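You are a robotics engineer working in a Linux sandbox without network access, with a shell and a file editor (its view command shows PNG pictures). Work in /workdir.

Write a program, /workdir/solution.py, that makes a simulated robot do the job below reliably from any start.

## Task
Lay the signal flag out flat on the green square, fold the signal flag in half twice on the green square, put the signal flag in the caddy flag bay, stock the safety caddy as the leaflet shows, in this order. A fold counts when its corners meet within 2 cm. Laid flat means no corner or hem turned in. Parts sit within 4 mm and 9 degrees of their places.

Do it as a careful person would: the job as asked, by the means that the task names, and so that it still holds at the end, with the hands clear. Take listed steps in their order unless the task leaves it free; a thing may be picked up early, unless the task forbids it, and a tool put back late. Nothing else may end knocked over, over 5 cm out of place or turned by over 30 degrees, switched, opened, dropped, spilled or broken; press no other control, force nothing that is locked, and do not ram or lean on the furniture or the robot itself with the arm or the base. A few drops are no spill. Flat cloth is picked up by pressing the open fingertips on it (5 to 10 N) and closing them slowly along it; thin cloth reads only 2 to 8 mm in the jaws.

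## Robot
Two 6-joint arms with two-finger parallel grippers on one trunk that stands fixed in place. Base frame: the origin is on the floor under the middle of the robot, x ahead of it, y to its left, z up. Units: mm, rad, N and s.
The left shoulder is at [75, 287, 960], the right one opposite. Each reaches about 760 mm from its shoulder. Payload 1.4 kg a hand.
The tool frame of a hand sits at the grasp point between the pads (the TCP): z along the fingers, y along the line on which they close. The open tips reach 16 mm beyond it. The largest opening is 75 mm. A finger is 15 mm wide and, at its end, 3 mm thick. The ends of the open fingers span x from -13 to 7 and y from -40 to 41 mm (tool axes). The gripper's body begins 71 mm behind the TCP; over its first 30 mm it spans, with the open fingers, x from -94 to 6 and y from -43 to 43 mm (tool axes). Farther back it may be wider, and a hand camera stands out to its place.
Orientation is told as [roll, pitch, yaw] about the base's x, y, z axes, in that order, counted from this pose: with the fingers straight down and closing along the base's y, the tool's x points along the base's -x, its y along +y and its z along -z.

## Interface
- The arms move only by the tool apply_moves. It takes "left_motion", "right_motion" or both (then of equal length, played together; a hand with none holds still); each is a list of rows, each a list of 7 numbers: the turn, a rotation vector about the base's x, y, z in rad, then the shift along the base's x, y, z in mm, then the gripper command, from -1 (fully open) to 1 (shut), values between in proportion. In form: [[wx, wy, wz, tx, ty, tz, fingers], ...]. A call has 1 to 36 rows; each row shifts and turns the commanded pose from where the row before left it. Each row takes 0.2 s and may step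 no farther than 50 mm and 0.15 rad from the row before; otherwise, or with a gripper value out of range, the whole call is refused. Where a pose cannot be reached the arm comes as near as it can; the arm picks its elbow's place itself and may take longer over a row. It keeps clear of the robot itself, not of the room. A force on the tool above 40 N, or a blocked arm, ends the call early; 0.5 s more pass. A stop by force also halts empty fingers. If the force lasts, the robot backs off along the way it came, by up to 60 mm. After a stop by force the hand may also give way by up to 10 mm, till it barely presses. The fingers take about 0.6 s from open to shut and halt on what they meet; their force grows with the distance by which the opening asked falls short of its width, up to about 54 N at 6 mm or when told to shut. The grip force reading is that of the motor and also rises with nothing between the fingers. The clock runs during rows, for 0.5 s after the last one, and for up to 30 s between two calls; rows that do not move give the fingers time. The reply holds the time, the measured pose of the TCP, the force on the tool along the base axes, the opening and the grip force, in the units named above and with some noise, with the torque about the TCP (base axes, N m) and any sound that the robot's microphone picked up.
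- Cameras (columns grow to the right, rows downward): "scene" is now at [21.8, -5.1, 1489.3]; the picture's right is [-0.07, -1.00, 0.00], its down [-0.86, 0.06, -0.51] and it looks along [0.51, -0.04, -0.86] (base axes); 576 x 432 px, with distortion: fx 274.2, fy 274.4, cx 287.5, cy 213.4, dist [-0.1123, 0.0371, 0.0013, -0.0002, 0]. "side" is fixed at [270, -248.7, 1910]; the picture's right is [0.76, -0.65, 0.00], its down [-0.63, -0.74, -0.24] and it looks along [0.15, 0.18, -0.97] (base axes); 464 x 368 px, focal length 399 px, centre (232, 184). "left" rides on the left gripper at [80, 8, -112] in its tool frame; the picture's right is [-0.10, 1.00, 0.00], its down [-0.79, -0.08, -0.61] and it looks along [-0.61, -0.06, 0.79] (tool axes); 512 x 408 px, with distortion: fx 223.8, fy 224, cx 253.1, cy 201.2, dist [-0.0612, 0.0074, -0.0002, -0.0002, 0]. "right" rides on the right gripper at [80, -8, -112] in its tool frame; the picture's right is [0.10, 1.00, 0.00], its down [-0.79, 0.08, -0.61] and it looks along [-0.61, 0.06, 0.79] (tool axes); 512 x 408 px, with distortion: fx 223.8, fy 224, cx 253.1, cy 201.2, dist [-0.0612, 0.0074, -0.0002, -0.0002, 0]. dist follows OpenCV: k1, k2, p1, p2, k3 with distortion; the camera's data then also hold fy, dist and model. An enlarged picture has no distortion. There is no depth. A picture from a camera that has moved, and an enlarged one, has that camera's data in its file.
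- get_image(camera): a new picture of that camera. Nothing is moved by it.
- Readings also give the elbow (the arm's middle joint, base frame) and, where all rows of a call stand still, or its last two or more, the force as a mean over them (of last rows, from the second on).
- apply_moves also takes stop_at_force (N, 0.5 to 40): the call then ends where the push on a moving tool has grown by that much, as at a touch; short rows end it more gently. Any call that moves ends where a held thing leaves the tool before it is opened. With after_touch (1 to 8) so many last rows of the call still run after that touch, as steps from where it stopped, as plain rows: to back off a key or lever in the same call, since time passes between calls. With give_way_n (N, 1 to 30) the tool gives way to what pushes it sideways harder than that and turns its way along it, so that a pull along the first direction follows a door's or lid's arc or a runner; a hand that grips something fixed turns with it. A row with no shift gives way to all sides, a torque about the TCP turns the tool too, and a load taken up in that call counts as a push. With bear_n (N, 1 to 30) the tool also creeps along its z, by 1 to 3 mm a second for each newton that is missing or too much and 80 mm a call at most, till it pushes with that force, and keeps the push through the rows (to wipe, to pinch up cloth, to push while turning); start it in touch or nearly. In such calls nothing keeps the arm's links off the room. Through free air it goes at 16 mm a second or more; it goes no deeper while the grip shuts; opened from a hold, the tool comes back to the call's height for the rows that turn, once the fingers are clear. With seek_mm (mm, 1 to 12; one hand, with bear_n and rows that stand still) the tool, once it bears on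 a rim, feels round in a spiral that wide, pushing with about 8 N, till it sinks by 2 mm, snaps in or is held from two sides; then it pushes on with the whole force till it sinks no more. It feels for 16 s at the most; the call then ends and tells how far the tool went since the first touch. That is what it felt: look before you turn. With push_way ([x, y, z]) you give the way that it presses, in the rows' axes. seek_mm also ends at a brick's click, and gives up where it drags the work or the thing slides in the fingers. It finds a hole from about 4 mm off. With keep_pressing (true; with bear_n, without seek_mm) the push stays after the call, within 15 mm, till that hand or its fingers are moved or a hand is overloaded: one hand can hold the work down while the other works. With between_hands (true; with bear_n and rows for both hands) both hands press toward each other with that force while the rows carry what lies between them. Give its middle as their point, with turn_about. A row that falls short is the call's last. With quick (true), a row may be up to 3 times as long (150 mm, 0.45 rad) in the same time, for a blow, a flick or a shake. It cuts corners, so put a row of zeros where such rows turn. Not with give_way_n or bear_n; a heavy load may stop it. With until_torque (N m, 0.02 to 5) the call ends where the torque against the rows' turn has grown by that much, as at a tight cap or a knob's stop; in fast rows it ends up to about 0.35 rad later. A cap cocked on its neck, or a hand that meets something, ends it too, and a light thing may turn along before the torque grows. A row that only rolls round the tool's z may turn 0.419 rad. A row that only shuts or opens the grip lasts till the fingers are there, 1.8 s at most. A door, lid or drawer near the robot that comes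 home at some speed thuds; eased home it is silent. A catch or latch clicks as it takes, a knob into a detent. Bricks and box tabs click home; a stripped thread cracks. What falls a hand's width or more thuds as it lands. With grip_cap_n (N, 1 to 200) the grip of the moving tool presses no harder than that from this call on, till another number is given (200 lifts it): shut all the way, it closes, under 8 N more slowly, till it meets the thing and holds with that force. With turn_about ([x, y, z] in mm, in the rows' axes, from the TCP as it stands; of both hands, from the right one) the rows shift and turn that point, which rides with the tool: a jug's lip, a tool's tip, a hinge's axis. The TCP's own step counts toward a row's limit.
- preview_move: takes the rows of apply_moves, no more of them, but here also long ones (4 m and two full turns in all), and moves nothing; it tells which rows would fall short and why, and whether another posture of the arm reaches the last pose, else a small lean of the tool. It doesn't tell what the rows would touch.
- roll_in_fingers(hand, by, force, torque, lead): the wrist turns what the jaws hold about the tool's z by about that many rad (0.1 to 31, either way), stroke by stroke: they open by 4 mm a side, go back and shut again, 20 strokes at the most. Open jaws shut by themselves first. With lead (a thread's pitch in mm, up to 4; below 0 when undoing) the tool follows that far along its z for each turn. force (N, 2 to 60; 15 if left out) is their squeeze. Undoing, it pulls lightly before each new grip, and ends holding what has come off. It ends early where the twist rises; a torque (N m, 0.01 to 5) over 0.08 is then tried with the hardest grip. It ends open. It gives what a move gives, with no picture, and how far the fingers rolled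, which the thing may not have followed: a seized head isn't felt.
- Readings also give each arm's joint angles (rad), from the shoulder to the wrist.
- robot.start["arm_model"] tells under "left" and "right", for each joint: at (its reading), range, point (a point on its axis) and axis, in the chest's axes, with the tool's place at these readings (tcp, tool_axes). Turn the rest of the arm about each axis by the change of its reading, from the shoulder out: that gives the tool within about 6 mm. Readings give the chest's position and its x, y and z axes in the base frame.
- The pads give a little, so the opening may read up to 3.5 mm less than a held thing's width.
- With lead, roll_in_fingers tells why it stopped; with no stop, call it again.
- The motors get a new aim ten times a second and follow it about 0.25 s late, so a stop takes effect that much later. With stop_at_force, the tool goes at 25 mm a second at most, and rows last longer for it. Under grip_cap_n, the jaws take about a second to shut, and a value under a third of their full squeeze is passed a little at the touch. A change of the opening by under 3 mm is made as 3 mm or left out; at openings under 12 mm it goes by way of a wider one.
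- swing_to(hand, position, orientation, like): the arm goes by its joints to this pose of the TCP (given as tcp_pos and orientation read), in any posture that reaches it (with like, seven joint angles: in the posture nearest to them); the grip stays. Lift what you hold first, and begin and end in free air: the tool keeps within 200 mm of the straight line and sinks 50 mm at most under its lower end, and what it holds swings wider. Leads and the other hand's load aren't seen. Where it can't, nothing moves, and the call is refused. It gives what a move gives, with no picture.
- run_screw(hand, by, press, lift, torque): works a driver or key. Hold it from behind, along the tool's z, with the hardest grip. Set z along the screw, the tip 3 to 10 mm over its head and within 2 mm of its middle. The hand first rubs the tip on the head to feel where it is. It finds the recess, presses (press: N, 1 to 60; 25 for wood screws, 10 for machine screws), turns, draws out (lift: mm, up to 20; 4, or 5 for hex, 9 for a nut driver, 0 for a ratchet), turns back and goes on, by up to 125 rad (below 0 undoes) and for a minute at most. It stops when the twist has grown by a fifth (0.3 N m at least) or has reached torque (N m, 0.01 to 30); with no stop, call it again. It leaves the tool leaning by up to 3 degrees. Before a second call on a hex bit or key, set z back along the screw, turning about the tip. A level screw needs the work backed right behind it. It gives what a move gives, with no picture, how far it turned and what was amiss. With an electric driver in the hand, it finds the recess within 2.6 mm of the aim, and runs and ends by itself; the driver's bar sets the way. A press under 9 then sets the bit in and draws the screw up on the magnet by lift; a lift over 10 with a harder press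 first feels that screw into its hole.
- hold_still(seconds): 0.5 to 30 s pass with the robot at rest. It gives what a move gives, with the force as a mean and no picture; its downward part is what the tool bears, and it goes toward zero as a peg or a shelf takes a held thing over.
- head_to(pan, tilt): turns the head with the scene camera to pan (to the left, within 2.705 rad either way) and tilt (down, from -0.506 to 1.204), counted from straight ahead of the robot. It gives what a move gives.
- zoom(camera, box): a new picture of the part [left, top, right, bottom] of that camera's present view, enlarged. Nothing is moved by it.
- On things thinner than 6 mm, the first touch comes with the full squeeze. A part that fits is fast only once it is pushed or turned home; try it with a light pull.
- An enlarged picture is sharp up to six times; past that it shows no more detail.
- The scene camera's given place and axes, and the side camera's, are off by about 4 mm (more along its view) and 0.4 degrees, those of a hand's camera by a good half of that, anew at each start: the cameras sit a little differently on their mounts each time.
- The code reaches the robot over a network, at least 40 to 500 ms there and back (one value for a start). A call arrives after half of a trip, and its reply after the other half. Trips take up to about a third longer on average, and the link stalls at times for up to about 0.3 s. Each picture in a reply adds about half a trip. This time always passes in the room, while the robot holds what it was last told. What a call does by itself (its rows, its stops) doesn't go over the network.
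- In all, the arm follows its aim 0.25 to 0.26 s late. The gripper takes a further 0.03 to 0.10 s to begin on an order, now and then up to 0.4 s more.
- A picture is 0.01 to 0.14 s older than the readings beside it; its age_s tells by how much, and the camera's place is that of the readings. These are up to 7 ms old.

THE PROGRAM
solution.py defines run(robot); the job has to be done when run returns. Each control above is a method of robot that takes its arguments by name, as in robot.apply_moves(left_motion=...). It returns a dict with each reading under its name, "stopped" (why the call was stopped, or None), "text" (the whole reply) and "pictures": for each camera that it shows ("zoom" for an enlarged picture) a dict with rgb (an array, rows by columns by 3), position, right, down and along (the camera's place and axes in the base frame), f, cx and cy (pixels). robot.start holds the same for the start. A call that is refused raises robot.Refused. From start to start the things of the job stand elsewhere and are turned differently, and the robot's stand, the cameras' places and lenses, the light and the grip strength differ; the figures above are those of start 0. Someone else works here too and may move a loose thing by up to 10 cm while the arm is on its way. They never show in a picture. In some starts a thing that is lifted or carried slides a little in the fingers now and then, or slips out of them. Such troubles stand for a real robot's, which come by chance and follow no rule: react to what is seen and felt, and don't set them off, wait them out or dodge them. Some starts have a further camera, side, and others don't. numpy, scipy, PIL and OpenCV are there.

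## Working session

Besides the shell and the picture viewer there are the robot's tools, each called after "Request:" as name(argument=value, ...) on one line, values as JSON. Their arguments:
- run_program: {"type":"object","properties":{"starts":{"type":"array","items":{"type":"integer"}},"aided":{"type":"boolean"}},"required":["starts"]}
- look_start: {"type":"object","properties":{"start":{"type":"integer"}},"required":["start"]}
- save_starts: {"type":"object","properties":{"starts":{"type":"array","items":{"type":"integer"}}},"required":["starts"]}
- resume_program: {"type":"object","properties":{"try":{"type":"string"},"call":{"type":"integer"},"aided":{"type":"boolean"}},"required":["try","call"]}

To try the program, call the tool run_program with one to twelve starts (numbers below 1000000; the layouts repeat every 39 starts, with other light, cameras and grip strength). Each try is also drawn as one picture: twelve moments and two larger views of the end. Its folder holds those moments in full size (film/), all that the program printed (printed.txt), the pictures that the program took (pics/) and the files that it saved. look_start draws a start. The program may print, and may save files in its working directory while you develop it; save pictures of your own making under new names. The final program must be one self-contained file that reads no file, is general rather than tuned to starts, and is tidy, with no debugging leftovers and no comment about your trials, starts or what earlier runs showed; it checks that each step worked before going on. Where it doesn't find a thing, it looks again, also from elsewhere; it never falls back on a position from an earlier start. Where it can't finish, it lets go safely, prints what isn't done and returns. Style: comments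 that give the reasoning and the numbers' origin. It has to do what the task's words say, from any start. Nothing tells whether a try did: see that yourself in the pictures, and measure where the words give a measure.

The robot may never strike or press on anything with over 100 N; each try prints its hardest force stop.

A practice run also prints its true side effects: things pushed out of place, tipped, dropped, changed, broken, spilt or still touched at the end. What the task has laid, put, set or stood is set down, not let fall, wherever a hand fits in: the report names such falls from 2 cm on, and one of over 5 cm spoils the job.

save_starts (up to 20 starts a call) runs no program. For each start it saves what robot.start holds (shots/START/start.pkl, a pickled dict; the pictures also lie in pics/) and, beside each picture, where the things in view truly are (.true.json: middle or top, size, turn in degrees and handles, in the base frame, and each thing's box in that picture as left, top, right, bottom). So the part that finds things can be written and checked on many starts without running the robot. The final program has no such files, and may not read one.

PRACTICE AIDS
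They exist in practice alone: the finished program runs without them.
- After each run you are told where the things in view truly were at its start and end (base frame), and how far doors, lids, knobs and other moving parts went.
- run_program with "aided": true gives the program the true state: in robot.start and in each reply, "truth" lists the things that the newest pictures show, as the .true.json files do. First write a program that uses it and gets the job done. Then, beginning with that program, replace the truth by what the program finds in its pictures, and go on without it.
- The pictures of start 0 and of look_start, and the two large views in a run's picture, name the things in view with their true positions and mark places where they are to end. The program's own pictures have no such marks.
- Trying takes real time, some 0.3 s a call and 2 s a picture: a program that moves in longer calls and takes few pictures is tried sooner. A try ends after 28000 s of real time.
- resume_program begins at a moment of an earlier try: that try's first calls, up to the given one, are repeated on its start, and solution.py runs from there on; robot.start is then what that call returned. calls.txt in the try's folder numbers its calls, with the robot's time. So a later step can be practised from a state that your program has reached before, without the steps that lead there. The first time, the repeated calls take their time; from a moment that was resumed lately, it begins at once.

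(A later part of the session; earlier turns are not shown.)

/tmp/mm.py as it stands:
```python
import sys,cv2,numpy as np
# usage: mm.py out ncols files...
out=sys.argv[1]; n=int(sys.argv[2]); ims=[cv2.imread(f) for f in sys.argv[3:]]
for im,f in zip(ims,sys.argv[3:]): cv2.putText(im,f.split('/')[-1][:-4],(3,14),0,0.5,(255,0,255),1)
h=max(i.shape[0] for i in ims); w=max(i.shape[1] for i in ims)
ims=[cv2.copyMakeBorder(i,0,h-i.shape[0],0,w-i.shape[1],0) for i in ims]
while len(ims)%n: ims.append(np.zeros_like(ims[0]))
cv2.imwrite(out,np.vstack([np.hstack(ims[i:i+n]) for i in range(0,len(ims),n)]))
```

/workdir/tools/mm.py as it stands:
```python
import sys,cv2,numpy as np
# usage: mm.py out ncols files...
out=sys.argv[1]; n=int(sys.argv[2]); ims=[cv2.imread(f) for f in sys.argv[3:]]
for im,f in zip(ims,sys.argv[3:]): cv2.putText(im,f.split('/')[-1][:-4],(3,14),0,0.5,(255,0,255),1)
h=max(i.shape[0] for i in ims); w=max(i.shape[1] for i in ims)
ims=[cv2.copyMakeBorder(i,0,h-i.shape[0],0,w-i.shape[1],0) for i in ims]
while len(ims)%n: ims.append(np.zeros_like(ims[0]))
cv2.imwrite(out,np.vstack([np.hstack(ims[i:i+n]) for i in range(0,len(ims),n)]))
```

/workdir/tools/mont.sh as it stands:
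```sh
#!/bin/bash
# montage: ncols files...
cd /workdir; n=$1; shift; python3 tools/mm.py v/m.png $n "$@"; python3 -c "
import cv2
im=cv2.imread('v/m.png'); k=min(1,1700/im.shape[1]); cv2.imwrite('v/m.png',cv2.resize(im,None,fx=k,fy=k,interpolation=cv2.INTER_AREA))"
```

Request:
run_program(starts=[0,1,2,3,4,5,6,7,8,9,10,11], aided=true)

```text
start 0: the program ran to its end; ended at 533 s after 217 calls; force stops 0; side effects: none; picture: runs/118_start0/film.png
truly, at the start (base frame, mm): signal flag middle [485.0, 176.0, 743.0], its own corners [[326.0, 320.0, 740.0], [334.0, 25.0, 740.0], [550.0, 239.0, 741.0], [629.0, 351.0, 740.0]], 74% lying open; green square top [485.0, 215.0, 740.0], turned -90.0 degrees; caddy flag bay top [437.0, -135.0, 744.0], turned -90.0 degrees; signal horn middle [485.0, -342.0, 804.0], turned 43.0 degrees; flashlight middle [572.0, -547.0, 797.0], turned 57.0 degrees; spare plug tube middle [487.0, -420.0, 790.0], turned -137.0 degrees; shear pin tube middle [365.0, -455.0, 775.0], turned -53.0 degrees; large bung middle [425.0, -474.0, 782.0], turned 18.0 degrees; medium bung middle [553.0, -440.0, 776.0], turned -125.0 degrees; small bung middle [420.0, -359.0, 770.0], turned -109.0 degrees; patch tub middle [360.0, -324.0, 778.0], turned -177.0 degrees; safety caddy middle [500.0, -135.0, 760.0], turned -90.0 degrees
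truly, at the end (base frame, mm): signal flag middle [428.0, -127.0, 747.0], its own corners [[489.0, -30.0, 745.0], [483.0, -36.0, 745.0], [497.0, -33.0, 744.0], [502.0, -55.0, 745.0]], 23% lying open; green square top [485.0, 215.0, 740.0], turned -90.0 degrees; caddy flag bay top [437.0, -135.0, 744.0], turned -90.0 degrees; signal horn middle [485.0, -342.0, 804.0], turned 43.0 degrees; flashlight middle [572.0, -547.0, 797.0], turned 57.0 degrees; spare plug tube middle [487.0, -420.0, 790.0], turned -137.0 degrees; shear pin tube middle [365.0, -455.0, 775.0], turned -53.0 degrees; large bung middle [425.0, -474.0, 782.0], turned 18.0 degrees; medium bung middle [553.0, -440.0, 776.0], turned -125.0 degrees; small bung middle [420.0, -359.0, 770.0], turned -109.0 degrees; patch tub middle [360.0, -324.0, 778.0], turned -177.0 degrees

start 1: the program ran to its end; ended at 505 s after 218 calls; force stops 0; side effects: none; picture: runs/118_start1/film.png
truly, at the start (base frame, mm): signal flag middle [489.0, 249.0, 743.0], its own corners [[344.0, 408.0, 740.0], [324.0, 111.0, 740.0], [559.0, 306.0, 741.0], [649.0, 409.0, 740.0]], 73% lying open; green square top [435.0, 265.0, 740.0], turned -90.0 degrees; caddy flag bay top [387.0, -85.0, 744.0], turned -90.0 degrees; signal horn middle [485.0, -509.0, 804.0], turned 178.0 degrees; flashlight middle [275.0, -406.0, 797.0], turned 103.0 degrees; spare plug tube middle [461.0, -387.0, 790.0], turned 80.0 degrees; shear pin tube middle [460.0, -247.0, 775.0], turned -164.0 degrees; large bung middle [327.0, -320.0, 782.0], turned -122.0 degrees; medium bung middle [579.0, -302.0, 776.0], turned 136.0 degrees; small bung middle [466.0, -294.0, 770.0], turned 91.0 degrees; patch tub middle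 [374.0, -451.0, 778.0], turned 118.0 degrees; safety caddy middle [450.0, -85.0, 760.0], turned -90.0 degrees
truly, at the end (base frame, mm): signal flag middle [372.0, -81.0, 748.0], its own corners [[439.0, 10.0, 744.0], [405.0, 6.0, 746.0], [444.0, -6.0, 744.0], [418.0, 1.0, 752.0]], 21% lying open; green square top [435.0, 265.0, 740.0], turned -90.0 degrees; caddy flag bay top [387.0, -85.0, 744.0], turned -90.0 degrees; signal horn middle [485.0, -509.0, 804.0], turned 178.0 degrees; flashlight middle [275.0, -406.0, 797.0], turned 103.0 degrees; spare plug tube middle [461.0, -387.0, 790.0], turned 80.0 degrees; shear pin tube middle [460.0, -247.0, 775.0], turned -164.0 degrees; large bung middle [327.0, -320.0, 782.0], turned -122.0 degrees; medium bung middle [579.0, -302.0, 776.0], turned 136.0 degrees; small bung middle [466.0, -294.0, 770.0], turned 91.0 degrees; patch tub middle [374.0, -451.0, 778.0], turned 118.0 degrees

start 2: the program ran to its end; ended at 510 s after 206 calls; force stops 0; side effects: none; picture: runs/118_start2/film.png
truly, at the start (base frame, mm): signal flag middle [428.0, 57.0, 743.0], its own corners [[264.0, 194.0, 740.0], [284.0, -101.0, 740.0], [491.0, 122.0, 741.0], [566.0, 237.0, 740.0]], 74% lying open; green square top [385.0, 65.0, 740.0], turned -90.0 degrees; caddy flag bay top [337.0, -285.0, 744.0], turned -90.0 degrees; signal horn middle [250.0, -458.0, 804.0], turned -14.0 degrees; flashlight middle [541.0, -605.0, 797.0], turned -105.0 degrees; spare plug tube middle [340.0, -595.0, 790.0], turned -40.0 degrees; shear pin tube middle [330.0, -531.0, 775.0], turned -87.0 degrees; large bung middle [409.0, -502.0, 782.0], turned 150.0 degrees; medium bung middle [264.0, -550.0, 776.0],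 turned -42.0 degrees; small bung middle [307.0, -648.0, 770.0], turned -138.0 degrees; patch tub middle [590.0, -459.0, 778.0], turned -33.0 degrees; safety caddy middle [400.0, -285.0, 760.0], turned -90.0 degrees
truly, at the end (base frame, mm): signal flag middle [337.0, -266.0, 748.0], its own corners [[397.0, -179.0, 753.0], [389.0, -171.0, 769.0], [412.0, -179.0, 744.0], [411.0, -208.0, 748.0]], 22% lying open; green square top [385.0, 65.0, 740.0], turned -90.0 degrees; caddy flag bay top [337.0, -285.0, 744.0], turned -90.0 degrees; signal horn middle [250.0, -458.0, 804.0], turned -14.0 degrees; flashlight middle [541.0, -605.0, 797.0], turned -105.0 degrees; spare plug tube middle [340.0, -595.0, 790.0], turned -40.0 degrees; shear pin tube middle [330.0, -531.0, 775.0], turned -87.0 degrees; large bung middle [409.0, -502.0, 782.0], turned 150.0 degrees; medium bung middle [264.0, -550.0, 776.0], turned -42.0 degrees; small bung middle [307.0, -648.0, 770.0], turned -138.0 degrees; patch tub middle [590.0, -459.0, 778.0], turned -33.0 degrees

start 3: the program ran to its end; ended at 500 s after 199 calls; force stops 0; side effects: none; picture: runs/118_start3/film.png
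truly, at the start (base frame, mm): signal flag middle [406.0, 226.0, 743.0], its own corners [[251.0, 374.0, 740.0], [252.0, 78.0, 740.0], [474.0, 287.0, 741.0], [555.0, 397.0, 740.0]], 74% lying open; green square top [385.0, 165.0, 740.0], turned -90.0 degrees; caddy flag bay top [337.0, -185.0, 744.0], turned -90.0 degrees; signal horn middle [493.0, -414.0, 804.0], turned 88.0 degrees; flashlight middle [448.0, -586.0, 797.0], turned -145.0 degrees; spare plug tube middle [548.0, -353.0, 790.0], turned 94.0 degrees; shear pin tube middle [284.0, -476.0, 775.0], turned -75.0 degrees; large bung middle [541.0, -500.0, 782.0], turned 78.0 degrees; medium bung middle [476.0, -497.0, 776.0], turned 87.0 degrees; small bung middle [401.0, -454.0, 770.0], turned -171.0 degrees; patch tub middle [411.0, -380.0, 778.0], turned 134.0 degrees; safety caddy middle [400.0, -185.0, 760.0], turned -90.0 degrees
truly, at the end (base frame, mm): signal flag middle [328.0, -187.0, 748.0], its own corners [[388.0, -95.0, 746.0], [373.0, -87.0, 749.0], [395.0, -97.0, 744.0], [381.0, -104.0, 752.0]], 20% lying open; green square top [385.0, 165.0, 740.0], turned -90.0 degrees; caddy flag bay top [337.0, -185.0, 744.0], turned -90.0 degrees; signal horn middle [493.0, -414.0, 804.0], turned 88.0 degrees; flashlight middle [448.0, -586.0, 797.0], turned -145.0 degrees; spare plug tube middle [548.0, -353.0, 790.0], turned 94.0 degrees; shear pin tube middle [284.0, -476.0, 775.0], turned -75.0 degrees; large bung middle [541.0, -500.0, 782.0], turned 78.0 degrees; medium bung middle [476.0, -497.0, 776.0], turned 87.0 degrees; small bung middle [401.0, -454.0, 770.0], turned -171.0 degrees; patch tub middle [411.0, -380.0, 778.0], turned 134.0 degrees

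start 4: the program ran to its end; ended at 464 s after 197 calls; force stops 0; side effects: none; picture: runs/118_start4/film.png
truly, at the start (base frame, mm): signal flag middle [405.0, 248.0, 743.0], its own corners [[246.0, 393.0, 740.0], [254.0, 97.0, 740.0], [471.0, 311.0, 741.0], [550.0, 422.0, 740.0]], 74% lying open; green square top [385.0, 215.0, 740.0], turned -90.0 degrees; caddy flag bay top [337.0, -135.0, 744.0], turned -90.0 degrees; signal horn middle [478.0, -419.0, 804.0], turned -173.0 degrees; flashlight middle [479.0, -318.0, 797.0], turned -49.0 degrees; spare plug tube middle [236.0, -500.0, 790.0], turned 112.0 degrees; shear pin tube middle [384.0, -419.0, 775.0], turned 0.0 degrees; large bung middle [574.0, -480.0, 782.0], turned -177.0 degrees; medium bung middle [289.0, -308.0, 776.0], turned 157.0 degrees; small bung middle [307.0, -451.0, 770.0], turned -119.0 degrees; patch tub middle [355.0, -307.0, 778.0], turned 51.0 degrees; safety caddy middle [400.0, -135.0, 760.0], turned -90.0 degrees
truly, at the end (base frame, mm): signal flag middle [328.0, -132.0, 748.0], its own corners [[401.0, -47.0, 744.0], [379.0, -40.0, 751.0], [403.0, -55.0, 744.0], [392.0, -45.0, 749.0]], 21% lying open; green square top [385.0, 215.0, 740.0], turned -90.0 degrees; caddy flag bay top [337.0, -135.0, 744.0], turned -90.0 degrees; signal horn middle [478.0, -419.0, 804.0], turned -173.0 degrees; flashlight middle [479.0, -318.0, 797.0], turned -49.0 degrees; spare plug tube middle [236.0, -500.0, 790.0], turned 112.0 degrees; shear pin tube middle [384.0, -419.0, 775.0], turned 0.0 degrees; large bung middle [574.0, -480.0, 782.0], turned -177.0 degrees; medium bung middle [289.0, -308.0, 776.0], turned 157.0 degrees; small bung middle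 [307.0, -451.0, 770.0], turned -119.0 degrees; patch tub middle [355.0, -307.0, 778.0], turned 51.0 degrees

start 5: the program ran to its end; ended at 541 s after 218 calls; force stops 0; side effects: none; picture: runs/118_start5/film.png
truly, at the start (base frame, mm): signal flag middle [524.0, 188.0, 743.0], its own corners [[407.0, 367.0, 740.0], [340.0, 80.0, 740.0], [604.0, 232.0, 741.0], [708.0, 321.0, 740.0]], 74% lying open; green square top [485.0, 165.0, 740.0], turned -90.0 degrees; caddy flag bay top [437.0, -185.0, 744.0], turned -90.0 degrees; signal horn middle [344.0, -497.0, 804.0], turned -89.0 degrees; flashlight middle [675.0, -384.0, 797.0], turned -139.0 degrees; spare plug tube middle [553.0, -406.0, 790.0], turned -67.0 degrees; shear pin tube middle [603.0, -505.0, 775.0], turned 167.0 degrees; large bung middle [472.0, -405.0, 782.0], turned -118.0 degrees; medium bung middle [529.0, -502.0, 776.0], turned 10.0 degrees; small bung middle [347.0, -372.0, 770.0], turned 57.0 degrees; patch tub middle [699.0, -532.0, 778.0], turned 63.0 degrees; safety caddy middle [500.0, -185.0, 760.0], turned -90.0 degrees
truly, at the end (base frame, mm): signal flag middle [429.0, -188.0, 748.0], its own corners [[502.0, -129.0, 751.0], [482.0, -90.0, 754.0], [502.0, -107.0, 747.0], [499.0, -120.0, 750.0]], 20% lying open; green square top [485.0, 165.0, 740.0], turned -90.0 degrees; caddy flag bay top [437.0, -185.0, 744.0], turned -90.0 degrees; signal horn middle [344.0, -497.0, 804.0], turned -89.0 degrees; flashlight middle [675.0, -384.0, 797.0], turned -139.0 degrees; spare plug tube middle [553.0, -406.0, 790.0], turned -67.0 degrees; shear pin tube middle [603.0, -505.0, 775.0], turned 167.0 degrees; large bung middle [472.0, -405.0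, 782.0], turned -118.0 degrees; medium bung middle [529.0, -502.0, 776.0], turned 10.0 degrees; small bung middle [347.0, -372.0, 770.0], turned 57.0 degrees; patch tub middle [699.0, -532.0, 778.0], turned 63.0 degrees

start 6: the program ran to its end; ended at 455 s after 196 calls; force stops 0; side effects: none; picture: runs/118_start6/film.png
truly, at the start (base frame, mm): signal flag middle [449.0, 106.0, 743.0], its own corners [[302.0, 263.0, 740.0], [287.0, -33.0, 740.0], [520.0, 163.0, 741.0], [607.0, 268.0, 740.0]], 74% lying open; green square top [435.0, 115.0, 740.0], turned -90.0 degrees; caddy flag bay top [387.0, -235.0, 744.0], turned -90.0 degrees; signal horn middle [546.0, -601.0, 804.0], turned 3.0 degrees; flashlight middle [245.0, -379.0, 797.0], turned -29.0 degrees; spare plug tube middle [536.0, -460.0, 790.0], turned -33.0 degrees; shear pin tube middle [303.0, -458.0, 775.0], turned -100.0 degrees; large bung middle [566.0, -530.0, 782.0], turned 43.0 degrees; medium bung middle [330.0, -405.0, 776.0], turned -78.0 degrees; small bung middle [456.0, -439.0, 770.0], turned 122.0 degrees; patch tub middle [369.0, -501.0, 778.0], turned 18.0 degrees; safety caddy middle [450.0, -235.0, 760.0], turned -90.0 degrees
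truly, at the end (base frame, mm): signal flag middle [380.0, -221.0, 747.0], its own corners [[454.0, -135.0, 751.0], [419.0, -121.0, 755.0], [449.0, -135.0, 744.0], [453.0, -159.0, 746.0]], 23% lying open; green square top [435.0, 115.0, 740.0], turned -90.0 degrees; caddy flag bay top [387.0, -235.0, 744.0], turned -90.0 degrees; signal horn middle [546.0, -601.0, 804.0], turned 3.0 degrees; flashlight middle [245.0, -379.0, 797.0], turned -29.0 degrees; spare plug tube middle [536.0, -460.0, 790.0], turned -33.0 degrees; shear pin tube middle [303.0, -458.0, 775.0], turned -100.0 degrees; large bung middle [566.0, -530.0, 782.0], turned 43.0 degrees; medium bung middle [330.0, -405.0, 776.0], turned -78.0 degrees; small bung middle [456.0, -439.0, 770.0], turned 122.0 degrees; patch tub middle [369.0, -501.0, 778.0], turned 18.0 degrees

start 7: the program ran to its end; ended at 522 s after 214 calls; force stops 0; side effects: none; picture: runs/118_start7/film.png
truly, at the start (base frame, mm): signal flag middle [488.0, 92.0, 743.0], its own corners [[359.0, 263.0, 740.0], [312.0, -29.0, 740.0], [565.0, 141.0, 741.0], [663.0, 236.0, 740.0]], 73% lying open; green square top [485.0, 65.0, 740.0], turned -90.0 degrees; caddy flag bay top [437.0, -285.0, 744.0], turned -90.0 degrees; signal horn middle [487.0, -545.0, 804.0], turned 176.0 degrees; flashlight middle [694.0, -443.0, 797.0], turned -169.0 degrees; spare plug tube middle [342.0, -532.0, 790.0], turned 60.0 degrees; shear pin tube middle [525.0, -719.0, 775.0], turned 115.0 degrees; large bung middle [433.0, -471.0, 782.0], turned -46.0 degrees; medium bung middle [572.0, -475.0, 776.0], turned -57.0 degrees; small bung middle [466.0, -609.0, 770.0], turned 148.0 degrees; patch tub middle [586.0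, -557.0, 778.0], turned 58.0 degrees
truly, at the end (base frame, mm): signal flag middle [430.0, -283.0, 748.0], its own corners [[501.0, -212.0, 750.0], [484.0, -192.0, 744.0], [493.0, -204.0, 744.0], [492.0, -209.0, 746.0]], 20% lying open; green square top [485.0, 65.0, 740.0], turned -90.0 degrees; caddy flag bay top [437.0, -285.0, 744.0], turned -90.0 degrees; signal horn middle [487.0, -545.0, 804.0], turned 176.0 degrees; flashlight middle [694.0, -443.0, 797.0], turned -169.0 degrees; spare plug tube middle [342.0, -532.0, 790.0], turned 60.0 degrees; shear pin tube middle [525.0, -719.0, 775.0], turned 115.0 degrees; large bung middle [433.0, -471.0, 782.0], turned -46.0 degrees; medium bung middle [572.0, -475.0, 776.0], turned -57.0 degrees; small bung middle [466.0, -609.0, 770.0], turned 148.0 degrees; patch tub middle [586.0, -557.0, 778.0], turned 58.0 degrees

start 8: the program ran to its end; ended at 447 s after 197 calls; force stops 0; side effects: none; picture: runs/118_start8/film.png
truly, at the start (base frame, mm): signal flag middle [432.0, 244.0, 743.0], its own corners [[259.0, 370.0, 740.0], [298.0, 78.0, 740.0], [492.0, 313.0, 741.0], [557.0, 432.0, 740.0]], 74% lying open; green square top [435.0, 265.0, 740.0], turned -90.0 degrees; caddy flag bay top [387.0, -85.0, 744.0], turned -90.0 degrees; signal horn middle [760.0, -279.0, 804.0], turned 140.0 degrees; flashlight middle [442.0, -398.0, 797.0], turned 173.0 degrees; spare plug tube middle [348.0, -430.0, 790.0], turned -127.0 degrees; shear pin tube middle [545.0, -348.0, 775.0], turned 41.0 degrees; large bung middle [366.0, -329.0, 782.0], turned 138.0 degrees; medium bung middle [458.0, -341.0, 776.0], turned -82.0 degrees; small bung middle [294.0, -288.0, 770.0], turned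 55.0 degrees; patch tub middle [295.0, -370.0, 778.0], turned 179.0 degrees; safety caddy middle [450.0, -85.0, 760.0], turned -90.0 degrees
truly, at the end (base frame, mm): signal flag middle [380.0, -87.0, 748.0], its own corners [[420.0, -1.0, 745.0], [432.0, 11.0, 745.0], [435.0, 15.0, 744.0], [447.0, -21.0, 747.0]], 21% lying open; green square top [435.0, 265.0, 740.0], turned -90.0 degrees; caddy flag bay top [387.0, -85.0, 744.0], turned -90.0 degrees; signal horn middle [760.0, -279.0, 804.0], turned 140.0 degrees; flashlight middle [442.0, -398.0, 797.0], turned 173.0 degrees; spare plug tube middle [348.0, -430.0, 790.0], turned -127.0 degrees; shear pin tube middle [545.0, -348.0, 775.0], turned 41.0 degrees; large bung middle [366.0, -329.0, 782.0], turned 138.0 degrees; medium bung middle [458.0, -341.0, 776.0], turned -82.0 degrees; small bung middle [294.0, -288.0, 770.0], turned 55.0 degrees; patch tub middle [295.0, -370.0, 778.0], turned 179.0 degrees

start 9: the program ran to its end; ended at 377 s after 173 calls; force stops 0; side effects: none; picture: runs/118_start9/film.png
truly, at the start (base frame, mm): signal flag middle [480.0, 224.0, 743.0], its own corners [[330.0, 377.0, 740.0], [321.0, 81.0, 740.0], [550.0, 282.0, 741.0], [635.0, 389.0, 740.0]], 74% lying open; green square top [435.0, 215.0, 740.0], turned -90.0 degrees; caddy flag bay top [387.0, -135.0, 744.0], turned -90.0 degrees; signal horn middle [344.0, -391.0, 804.0], turned 115.0 degrees; flashlight middle [591.0, -375.0, 797.0], turned -27.0 degrees; spare plug tube middle [465.0, -376.0, 790.0], turned -173.0 degrees; shear pin tube middle [260.0, -338.0, 775.0], turned 173.0 degrees; large bung middle [388.0, -304.0, 782.0], turned -103.0 degrees; medium bung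 middle [588.0, -483.0, 776.0], turned -137.0 degrees; small bung middle [331.0, -307.0, 770.0], turned 122.0 degrees; patch tub middle [486.0, -307.0, 778.0], turned 159.0 degrees; safety caddy middle [450.0, -135.0, 760.0], turned -90.0 degrees
truly, at the end (base frame, mm): signal flag middle [459.0, 338.0, 743.0], its own corners [[425.0, 517.0, 740.0], [235.0, 333.0, 740.0], [443.0, 110.0, 740.0], [668.0, 363.0, 758.0]], 80% lying open; green square top [435.0, 215.0, 740.0], turned -90.0 degrees; caddy flag bay top [387.0, -135.0, 744.0], turned -90.0 degrees; signal horn middle [344.0, -391.0, 804.0], turned 115.0 degrees; flashlight middle [591.0, -375.0, 797.0], turned -27.0 degrees; spare plug tube middle [465.0, -376.0, 790.0], turned -173.0 degrees; shear pin tube middle [260.0, -338.0, 775.0], turned 173.0 degrees; large bung middle [388.0, -304.0, 782.0], turned -103.0 degrees; medium bung middle [588.0, -483.0, 776.0], turned -137.0 degrees; small bung middle [331.0, -307.0, 770.0], turned 122.0 degrees; patch tub middle [486.0, -307.0, 778.0], turned 159.0 degrees

start 10: the program ran to its end; ended at 561 s after 228 calls; force stops 0; side effects: none; picture: runs/118_start10/film.png
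truly, at the start (base frame, mm): signal flag middle [473.0, 227.0, 743.0], its own corners [[319.0, 375.0, 740.0], [318.0, 80.0, 740.0], [541.0, 288.0, 741.0], [624.0, 396.0, 740.0]], 73% lying open; green square top [435.0, 165.0, 740.0], turned -90.0 degrees; caddy flag bay top [387.0, -185.0, 744.0], turned -90.0 degrees; signal horn middle [525.0, -440.0, 804.0], turned 0.0 degrees; flashlight middle [356.0, -448.0, 797.0], turned 126.0 degrees; spare plug tube middle [431.0, -448.0, 790.0], turned 119.0 degrees; shear pin tube middle [318.0, -338.0, 775.0], turned -179.0 degrees; large bung middle [446.0, -568.0, 782.0], turned -8.0 degrees; medium bung middle [274.0, -394.0, 776.0], turned -152.0 degrees; small bung middle [475.0, -355.0, 770.0], turned -168.0 degrees; patch tub middle [551.0, -362.0, 778.0], turned 156.0 degrees; safety caddy middle [450.0, -185.0, 760.0], turned -90.0 degrees
truly, at the end (base frame, mm): signal flag middle [380.0, -183.0, 749.0], its own corners [[425.0, -79.0, 748.0], [446.0, -107.0, 745.0], [460.0, -107.0, 744.0], [431.0, -91.0, 754.0]], 22% lying open; green square top [435.0, 165.0, 740.0], turned -90.0 degrees; caddy flag bay top [387.0, -185.0, 744.0], turned -90.0 degrees; signal horn middle [525.0, -440.0, 804.0], turned 0.0 degrees; flashlight middle [356.0, -448.0, 797.0], turned 126.0 degrees; spare plug tube middle [431.0, -448.0, 790.0], turned 119.0 degrees; shear pin tube middle [318.0, -338.0, 775.0], turned -179.0 degrees; large bung middle [446.0, -568.0, 782.0], turned -8.0 degrees; medium bung middle [274.0, -394.0, 776.0], turned -152.0 degrees; small bung middle [475.0, -355.0, 770.0], turned -168.0 degrees; patch tub middle [551.0, -362.0, 778.0], turned 156.0 degrees

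start 11: the program ran to its end; ended at 561 s after 245 calls; force stops 0; side effects: none; picture: runs/118_start11/film.png
truly, at the start (base frame, mm): signal flag middle [449.0, 167.0, 743.0], its own corners [[329.0, 345.0, 740.0], [266.0, 57.0, 740.0], [529.0, 211.0, 741.0], [631.0, 302.0, 740.0]], 74% lying open; green square top [385.0, 165.0, 740.0], turned -90.0 degrees; caddy flag bay top [337.0, -185.0, 744.0], turned -90.0 degrees; signal horn middle [652.0, -438.0, 804.0], turned -76.0 degrees; flashlight middle [303.0, -545.0, 797.0], turned 157.0 degrees; spare plug tube middle [480.0, -347.0, 790.0], turned -63.0 degrees; shear pin tube middle [485.0, -452.0, 775.0], turned 175.0 degrees; large bung middle [409.0, -369.0, 782.0], turned -14.0 degrees; medium bung middle [535.0, -413.0, 776.0], turned -122.0 degrees; small bung middle [323.0, -487.0, 770.0], turned 9.0 degrees; patch tub middle [228.0, -357.0, 778.0], turned -52.0 degrees; safety caddy middle [400.0, -185.0, 760.0], turned -90.0 degrees
truly, at the end (base frame, mm): signal flag middle [374.0, 203.0, 742.0], its own corners [[229.0, 351.0, 740.0], [254.0, 12.0, 740.0], [512.0, 26.0, 741.0], [510.0, 353.0, 740.0]], 81% lying open; green square top [385.0, 165.0, 740.0], turned -90.0 degrees; caddy flag bay top [337.0, -185.0, 744.0], turned -90.0 degrees; signal horn middle [652.0, -438.0, 804.0], turned -76.0 degrees; flashlight middle [303.0, -545.0, 797.0], turned 157.0 degrees; spare plug tube middle [480.0, -347.0, 790.0], turned -63.0 degrees; shear pin tube middle [485.0, -452.0, 775.0], turned 175.0 degrees; large bung middle [409.0, -369.0, 782.0], turned -14.0 degrees; medium bung middle [535.0, -413.0, 776.0], turned -122.0 degrees; small bung middle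 [323.0, -487.0, 770.0], turned 9.0 degrees; patch tub middle [228.0, -357.0, 778.0], turned -52.0 degrees
```

```bash
cd /workdir; for s in 0 1 2 3 4 5 6 7 8 9 10 11; do echo "== $s $(grep VARIANT runs/118_start$s/log.txt | cut -d'{' -f2 | tr -d "'")"; awk '/MARK dropped/{print prev} /SPREAD|FOLDED/{prev=$0} /MARK flat|MARK one|MARK two/{print prev} /BAY|FAILED|STOPPED/{print}' runs/118_start$s/log.txt | sed 's/reach \[[^]]*\]//; s/err \[[^]]*\]//; s/  */ /g' | tr -d "'" | sed 's/, .AB.*//' | cut -c1-170; done
```

```text
== 0 two: 0, skew: -8, inside: 110, wide: 0, behind: 65, lead: 50, bias: 5, bite: 28}
 556 #123 SPREAD [436. 155. -81.] flat | 599,336,0 237,273,-19 284,-27,0 641,39,0 top 9 open 0.99
 723 #156 SPREAD [471. 216. -1.] flat | 320,412,0 317,46,0 622,41,0 619,404,0 top 11 open 0.98
 871 #174 FOLDED [442. 225. 0.] [144. 371.] 499,420,0 495,43,0 507,39,0 507,404,1 top 16 open 0.47 {AD: 18, BC: 13, AB: 377, DC: 365, AC: 381, BD: 361}
1160 #200 FOLDED [388. 131. 3.] [144. 181.] 433,234,3 430,224,2 449,223,0 448,208,6 top 32 open 0.24 {AD: 30, BC: 19, AB: 10, DC: 16, AC: 20, BD: 24}
1344 #217 BAY 484,-28,5 478,-34,5 492,-31,4 498,-53,5 top 29 open 0.23 {AD: 28, BC: 14, AB: 8, DC: 23, AC: 9, BD: 27}
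== 1 two: 1, skew: -8, inside: 110, wide: 0, behind: 65, lead: 85, bias: 7, bite: 28}
 546 #115 SPREAD [389. 221. -88.] | 585,367,0 220,351,0 250,47,0 592,97,0 top 14 open 0.89
 738 #157 SPREAD [428. 256. -2.] | 284,451,0 280,92,0 585,100,0 559,446,0 top 13 open 0.90
 911 #175 FOLDED [396. 270. 1.] [143. 341.] 459,453,0 454,89,0 462,100,0 437,449,7 top 17 open 0.44 {AD: 23, BC: 14, AB: 364, DC: 350, AC: 353, BD: 361}
1252 #201 FOLDED [350. 176. 2.] [140. 179.] 408,268,0 375,261,0 421,246,0 385,263,10 top 24 open 0.23 {AD: 26, BC: 48, AB: 34, DC: 41, AC: 26, BD: 14}
1428 #218 BAY 439,7,4 405,3,6 443,-9,4 418,-2,12 top 27 open 0.21 {AD: 24, BC: 41, AB: 34, DC: 28, AC: 17, BD: 15}
== 2 two: 0, skew: -16, inside: 110, wide: 0, behind: 65, lead: 85, bias: 9, bite: 28}
 525 #113 SPREAD [399. 23. -88.] flat | 583,178,0 206,168,0 217,-137,0 593,-113,0 top 7 open 1.00
 719 #145 SPREAD [382. 64. -0.] flat | 232,254,0 229,-122,0 534,-122,0 525,253,0 top 7 open 1.00
 893 #163 FOLDED [376. 66. -0.] [136. 373.] 441,254,0 443,-119,0 440,-125,0 441,250,1 top 6 open 0.47 {AD: 4, BC: 7, AB: 373, DC: 375, AC: 379, BD: 369}
1205 #189 FOLDED [311. -20. 0.] [133. 187.] 366,63,2 356,81,0 374,71,0 369,54,5 top 26 open 0.23 {AD: 10, BC: 21, AB: 21, DC: 18, AC: 11, BD: 30}
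1383 #206 BAY 399,-177,13 391,-169,29 414,-177,4 413,-206,8 top 32 open 0.22 {AD: 33, BC: 35, AB: 20, DC: 29, AC: 17, BD: 48}
== 3 two: 1, skew: -16, inside: 110, wide: 0, behind: 65, lead: 50, bias: 5, bite: 36}
 597 #116 SPREAD [400. 118. -89.] flat | 585,264,6 220,258,0 233,-47,0 592,-20,2 top 13 open 0.96
 734 #138 SPREAD [381. 165. -0.] | 231,353,6 233,-12,0 538,-1,0 517,354,4 top 13 open 0.96
 905 #156 FOLDED [376. 178. 2.] [136. 362.] 432,364,0 442,-6,0 449,0,4 423,361,5 top 13 open 0.45 {AD: 11, BC: 10, AB: 370, DC: 362, AC: 364, BD: 367}
1226 #182 FOLDED [309. 78. 5.] [139. 183.] 348,172,3 339,177,5 370,160,0 344,163,9 top 22 open 0.23 {AD: 12, BC: 36, AB: 10, DC: 28, AC: 26, BD: 15}
1454 #199 BAY 391,-98,5 376,-90,8 398,-100,4 384,-107,12 top 27 open 0.20 {AD: 13, BC: 24, AB: 17, DC: 18, AC: 7, BD: 19}
== 4 two: 0, skew: -8, inside: 90, wide: 0, behind: 65, lead: 50, bias: 7, bite: 36}
 602 #114 SPREAD [390. 167. -86.] flat | 570,321,0 193,307,0 213,3,0 590,37,0 top 15 open 1.00
 717 #136 SPREAD [377. 213. -1.] flat | 233,405,0 222,29,0 527,27,0 520,406,0 top 15 open 1.00
 882 #154 FOLDED [383. 219. -0.] [136. 380.] 453,399,0 441,24,0 446,30,1 440,407,5 top 15 open 0.47 {AD: 16, BC: 8, AB: 375, DC: 377, AC: 369, BD: 383}
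1190 #180 FOLDED [301. 123. 5.] [140. 184.] 362,212,0 339,217,7 364,206,0 350,217,7 top 23 open 0.23 {AD: 15, BC: 28, AB: 25, DC: 19, AC: 6, BD: 11}
1369 #197 BAY 400,-49,4 378,-42,11 402,-57,4 391,-47,9 top 31 open 0.21 {AD: 10, BC: 29, AB: 24, DC: 16, AC: 8, BD: 14}
== 5 two: 1, skew: -8, inside: 90, wide: 0, behind: 65, lead: 85, bias: 9, bite: 36}
 560 #115 SPREAD [470. 112. -87.] | 636,262,0 299,251,0 317,-48,0 664,-28,0 top 23 open 0.90
 764 #157 SPREAD [478. 147. -1.] | 338,324,0 320,-7,0 619,-17,0 629,333,0 top 24 open 0.89
 924 #175 FOLDED [444. 160. -0.] [136. 341.] 509,323,5 503,-18,0 508,-14,0 504,337,2 top 16 open 0.43 {AD: 15, BC: 6, AB: 341, DC: 351, AC: 337, BD: 355}
1275 #201 FOLDED [398. 77. 3.] [144. 180.] 456,138,11 435,177,11 457,160,6 453,148,10 top 19 open 0.23 {AD: 10, BC: 28, AB: 44, DC: 13, AC: 23, BD: 34}
1470 #218 BAY 501,-139,11 481,-99,14 501,-117,7 498,-130,10 top 29 open 0.20 {AD: 10, BC: 27, AB: 44, DC: 14, AC: 22, BD: 35}
== 6 two: 0, skew: -16, inside: 90, wide: 0, behind: 65, lead: 85, bias: 5, bite: 28}
 522 #113 SPREAD [445. 65. -88.] flat | 634,222,9 260,206,0 275,-98,0 633,-67,0 top 12 open 0.98
 660 #135 SPREAD [429. 110. -1.] flat | 280,308,10 276,-64,0 580,-64,0 569,294,0 top 13 open 0.98
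 806 #153 FOLDED [397. 117. 2.] [142. 363.] 451,313,0 467,-52,0 463,-63,0 451,292,3 top 13 open 0.44 {AD: 21, BC: 12, AB: 365, DC: 355, AC: 376, BD: 344}
1120 #179 FOLDED [343. 33. 6.] [142. 188.] 404,122,0 365,133,5 394,124,0 401,104,2 top 26 open 0.24 {AD: 18, BC: 31, AB: 41, DC: 21, AC: 10, BD: 46}
1282 #196 BAY 453,-137,11 418,-124,15 448,-137,4 452,-161,6 top 29 open 0.23 {AD: 25, BC: 35, AB: 38, DC: 24, AC: 9, BD: 52}
== 7 two: 1, skew: -16, inside: 90, wide: 0, behind: 65, lead: 50, bias: 7, bite: 28}
 546 #119 SPREAD [496. 1. -87.] | 678,154,0 339,145,0 351,-152,0 696,-121,0 top 18 open 0.88
 713 #151 SPREAD [479. 65. -3.] | 344,262,0 320,-79,0 615,-94,0 620,251,0 top 18 open 0.87
 885 #171 FOLDED [442. 83. -2.] [136. 335.] 506,255,6 501,-90,0 497,-89,1 499,256,2 top 16 open 0.41 {AD: 8, BC: 4, AB: 345, DC: 345, AC: 344, BD: 346}
1170 #194 STOPPED out of reach
1174 #197 FOLDED [392. -30. 8.] [138. 172.] 441,51,8 428,64,0 440,53,0 433,52,3 top 25 open 0.20 {AD: 9, BC: 16, AB: 20, DC: 8, AC: 8, BD: 13}
1342 #214 BAY 501,-212,10 484,-192,4 493,-204,4 492,-209,6 top 28 open 0.20 {AD: 10, BC: 15, AB: 27, DC: 5, AC: 13, BD: 19}
== 8 two: 0, skew: -8, inside: 90, wide: 8, behind: 65, lead: 50, bias: 9, bite: 28}
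 577 #114 SPREAD [400. 220. -86.] flat | 582,381,0 211,352,-2 238,50,0 601,90,0 top 11 open 0.98
 711 #136 SPREAD [430. 265. -2.] flat | 286,462,0 278,89,0 583,88,0 575,455,0 top 10 open 0.97
 875 #154 FOLDED [398. 273. 1.] [146. 364.] 438,466,0 464,94,0 467,92,1 460,454,8 top 16 open 0.46 {AD: 26, BC: 4, AB: 373, DC: 362, AC: 375, BD: 360}
1147 #180 FOLDED [334. 181. 6.] [144. 173.] 373,266,1 379,277,1 388,276,0 395,252,8 top 26 open 0.23 {AD: 27, BC: 9, AB: 13, DC: 26, AC: 18, BD: 30}
1322 #197 BAY 421,2,5 433,14,5 436,18,4 449,-18,7 top 30 open 0.21 {AD: 34, BC: 5, AB: 17, DC: 38, AC: 22, BD: 35}
== 9 two: 1, skew: -8, inside: 90, wide: 8, behind: 65, lead: 85, bias: 5, bite: 36}
 558 #115 SPREAD [451. 163. -86.] | 625,307,0 291,295,0 316,-8,0 647,20,18 top 21 open 0.88
 802 #173 FAILED the flag was not found
== 10 two: 0, skew: -16, inside: 90, wide: 8, behind: 65, lead: 85, bias: 7, bite: 36}
 645 #134 SPREAD [451. 114. -87.] flat | 636,267,0 264,259,0 279,-46,0 648,-22,0 top 14 open 0.99
 831 #167 SPREAD [427. 163. -0.] flat | 280,358,1 271,-13,0 576,-14,0 570,355,0 top 12 open 0.99
1000 #185 FOLDED [390. 171. 1.] [135. 365.] 451,356,2 446,-14,0 457,-15,1 444,357,2 top 15 open 0.46 {AD: 7, BC: 11, AB: 370, DC: 372, AC: 371, BD: 371}
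1296 #211 FOLDED [346. 81. 2.] [152. 181.] 376,184,5 403,159,9 422,155,0 379,176,6 top 25 open 0.25 {AD: 9, BC: 21, AB: 37, DC: 48, AC: 55, BD: 30}
1484 #228 BAY 425,-83,8 446,-111,5 460,-111,4 431,-95,14 top 35 open 0.22 {AD: 15, BC: 14, AB: 35, DC: 35, AC: 45, BD: 24}
== 11 two: 1, skew: -16, inside: 90, wide: 8, behind: 65, lead: 50, bias: 9, bite: 36}
 548 #115 SPREAD [391. 113. -88.] | 565,258,0 249,231,35 485,52,4 586,-20,0 top 40 open 0.64
1159 #207 SPREAD [396. 109. -87.] | 572,263,0 234,223,0 258,-32,0 586,-17,0 top 24 open 0.80
1298 #245 FAILED the flag was not found
```

```bash
cd /workdir; f=""; for k in flat one two; do for s in 0 2 4 6 8 10; do n=$(grep "MARK $k" runs/118_start$s/log.txt | awk '{print substr($2,2)}'); f="$f $(ls runs/118_start$s/s$(printf %03d $n)_*.png)"; done; done; tools/mont.sh 6 $f
```

```text
(no output)
```

View /workdir/v/m.png

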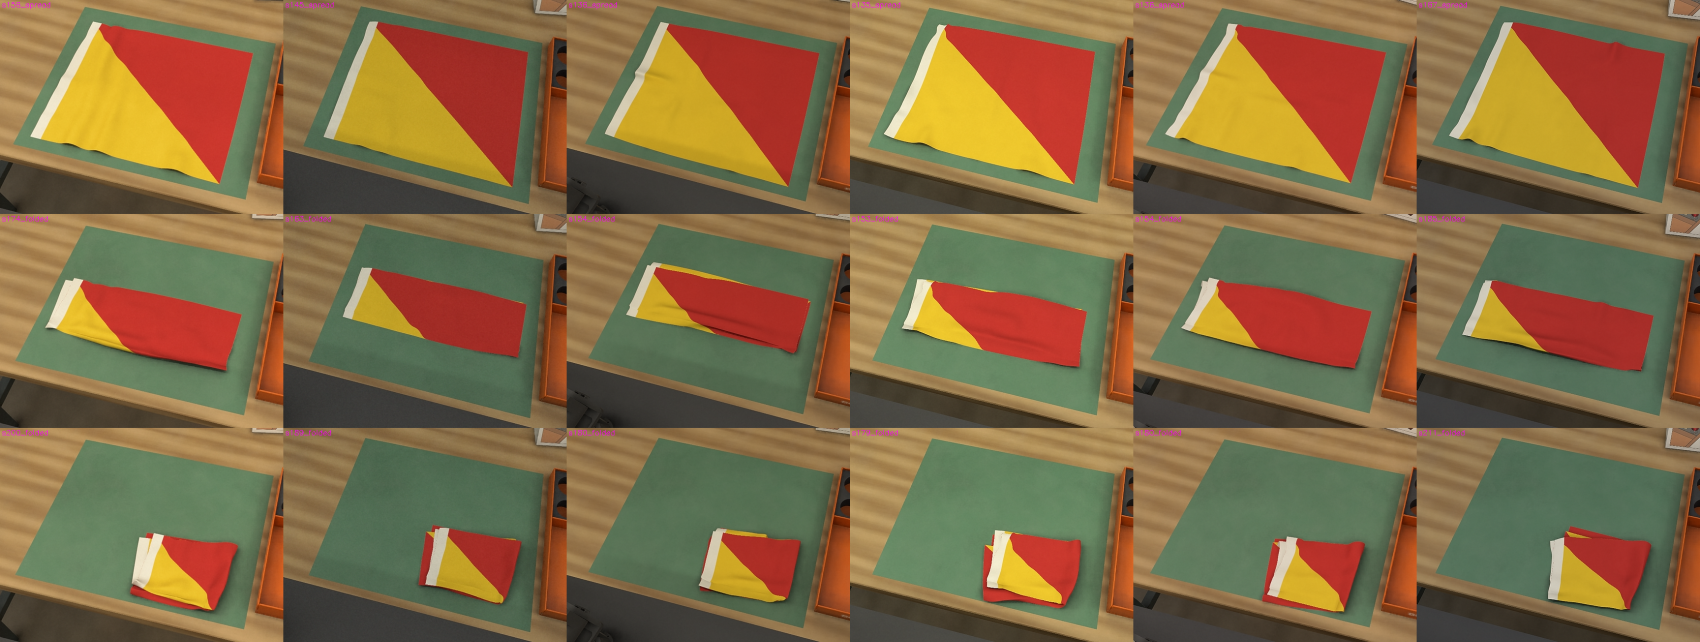

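```bash
cd /workdir; for s in 2 4; do sed -n '/MARK flat/,$p' runs/118_start$s/log.txt | cut -c1-190 | tr -d "'"; done
```

```text
 719 #145 MARK flat
 719 #145 spots [383.31 236.42] [ 380.86 -105.57]
 735 #151 down [-0.89  0.44 -0.6 ] [-2.03 -1.4   8.43] [ 1.89 -0.63  6.33] [ 0.76  1.92 11.42]
 773 #154 pinched 1.9 1.6
 775 #155    pinched 272,256,0 264,-119,0 497,-124,0 493,251,0 top 30 open 0.78 Bw 375 Cw 375
 856 #157 carried [326.89 237.18 751.51] 1.9 [ 323.51 -104.38  749.59] 1.6
 893 #163 FOLDED [376.  66.  -0.] [136. 373.] 441,254,0 443,-119,0 440,-125,0 441,250,1 top 6 open 0.47 {AD: 4, BC: 7, AB: 373, DC: 375, AC: 379, BD: 369}
 893 #163 MARK one
 893 #163 spots [322.9   74.62] [372.34  74.34]
 916 #168 down [0.88 0.45 2.21] [-0.3  -0.68  9.07]
 983 #171 pinched 1.9
 991 #172 carried [323.33  74.8  771.99] 1.9
1002 #174    ridge 416,230,0 420,-94,0 417,-99,0 416,225,1 top 42 open 0.38 Bw -2 Cw 0
1052 #179    regrip 426,220,0 427,-84,0 427,-89,1 427,215,3 top 40 open 0.35 Bw 60 Cw 61
1079 #180 carried [374.52  71.97 917.97] 2.5
1081 #181    hang 430,78,27 424,61,9 427,57,7 437,87,39 top 208 open 0.05 Bw 5 Cw 10
1095 #182 carried [298.62 264.41 930.58] 2.5
1162 #184 carried [302.24 -74.63 762.46] 2.5
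1205 #189 FOLDED [311. -20.   0.] [133. 187.] 366,63,2 356,81,0 374,71,0 369,54,5 top 26 open 0.23 {AD: 10, BC: 21, AB: 21, DC: 18, AC: 11, BD: 30}
1205 #189 MARK two
1282 #199    nose 367,59,2 356,77,0 374,66,0 371,48,4 top 43 open 0.21 Bw 4 Cw -8
1351 #201 carried [ 338.26 -337.98  764.87] 1.9
1383 #206 BAY 399,-177,13 391,-169,29 414,-177,4 413,-206,8 top 32 open 0.22 {AD: 33, BC: 35, AB: 20, DC: 29, AC: 17, BD: 48}
1383 #206 MARK stowed
 717 #136 MARK flat
 717 #136 spots [378.79 385.31] [374.9   45.34]
 733 #142 down [-1.08 -1.6   0.31] [-2.38  1.37  9.72] [-0.68 -1.28  1.1 ] [-1.76 -1.55  8.39]
 786 #145 pinched 1.6 1.6
 788 #146    pinched 254,401,0 251,24,0 497,25,0 493,402,0 top 30 open 0.83 Bw 376 Cw 377
 861 #148 carried [326.35 387.69 750.94] 1.8 [324.83  47.48 755.22] 1.6
 882 #154 FOLDED [383. 219.  -0.] [136. 380.] 453,399,0 441,24,0 446,30,1 440,407,5 top 15 open 0.47 {AD: 16, BC: 8, AB: 375, DC: 377, AC: 369, BD: 383}
 882 #154 MARK one
 882 #154 spots [332.4  222.32] [382.51 222.29]
 907 #159 down [-0.03  0.25  1.3 ] [1.19 1.5  9.31]
1006 #162 pinched 2.5
1013 #163 carried [332.84 221.29 771.85] 2.5
1024 #165    ridge 435,374,0 423,51,0 427,53,1 422,379,5 top 44 open 0.39 Bw -305 Cw -302
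1044 #170    regrip 440,362,0 425,63,0 435,72,1 429,366,6 top 43 open 0.36 Bw -286 Cw -274
1070 #171 carried [385.68 222.04 919.39] 2.2
1072 #172    hang 443,213,31 424,203,15 438,199,26 436,237,27 top 213 open 0.06 Bw -21 Cw -8
1091 #173 carried [300.14 410.53 930.41] 2.2
1153 #175 carried [300.34  76.72 763.27] 2.2
1190 #180 FOLDED [301. 123.   5.] [140. 184.] 362,212,0 339,217,7 364,206,0 350,217,7 top 23 open 0.23 {AD: 15, BC: 28, AB: 25, DC: 19, AC: 6, BD: 11}
1190 #180 MARK two
1269 #190    nose 362,209,0 339,214,7 365,201,0 351,212,7 top 43 open 0.20 Bw -1 Cw -6
1340 #192 carried [ 335.96 -195.29  764.24] 1.6
1369 #197 BAY 400,-49,4 378,-42,11 402,-57,4 391,-47,9 top 31 open 0.21 {AD: 10, BC: 29, AB: 24, DC: 16, AC: 8, BD: 14}
1369 #197 MARK stowed
```

```bash
cd /workdir; python3 -c "import mujoco" 2>&1 | tail -1; python3 - <<'E'
import cv2,numpy as np,glob
out=[]
for f in ['s155_pinched','s163_folded','s174_ridge','s179_regrip','s181_hang','s189_folded']:
    im=cv2.imread('/workdir/runs/118_start2/%s.png'%f); hsv=cv2.cvtColor(im,cv2.COLOR_BGR2HSV)
    m=((hsv[...,0]>21)&(hsv[...,0]<30)&(hsv[...,1]>170))|(((hsv[...,0]<5)|(hsv[...,0]>176))&(hsv[...,1]>170))
    m=cv2.morphologyEx(m.astype(np.uint8),cv2.MORPH_OPEN,np.ones((7,7)))
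    n,l,st,_=cv2.connectedComponentsWithStats(cv2.dilate(m,np.ones((25,25)))); x,y,w,h,_=st[1+st[1:,4].argmax()]
    s=int(max(w,h*1.3)*1.15); cx,cy=x+w//2,y+h//2
    c=cv2.getRectSubPix(im,(s,int(s/1.3)),(float(cx),float(cy))); print(im.shape,s); out.append(cv2.resize(c,(560,430),interpolation=cv2.INTER_CUBIC))
cv2.imwrite('/workdir/v/m.png',np.vstack([np.hstack(out[:3]),np.hstack(out[3:])]))
E
```

```text
(435, 576, 3) 323
(435, 576, 3) 431
(435, 576, 3) 265
(435, 576, 3) 255
(435, 576, 3) 201
(435, 576, 3) 264
```

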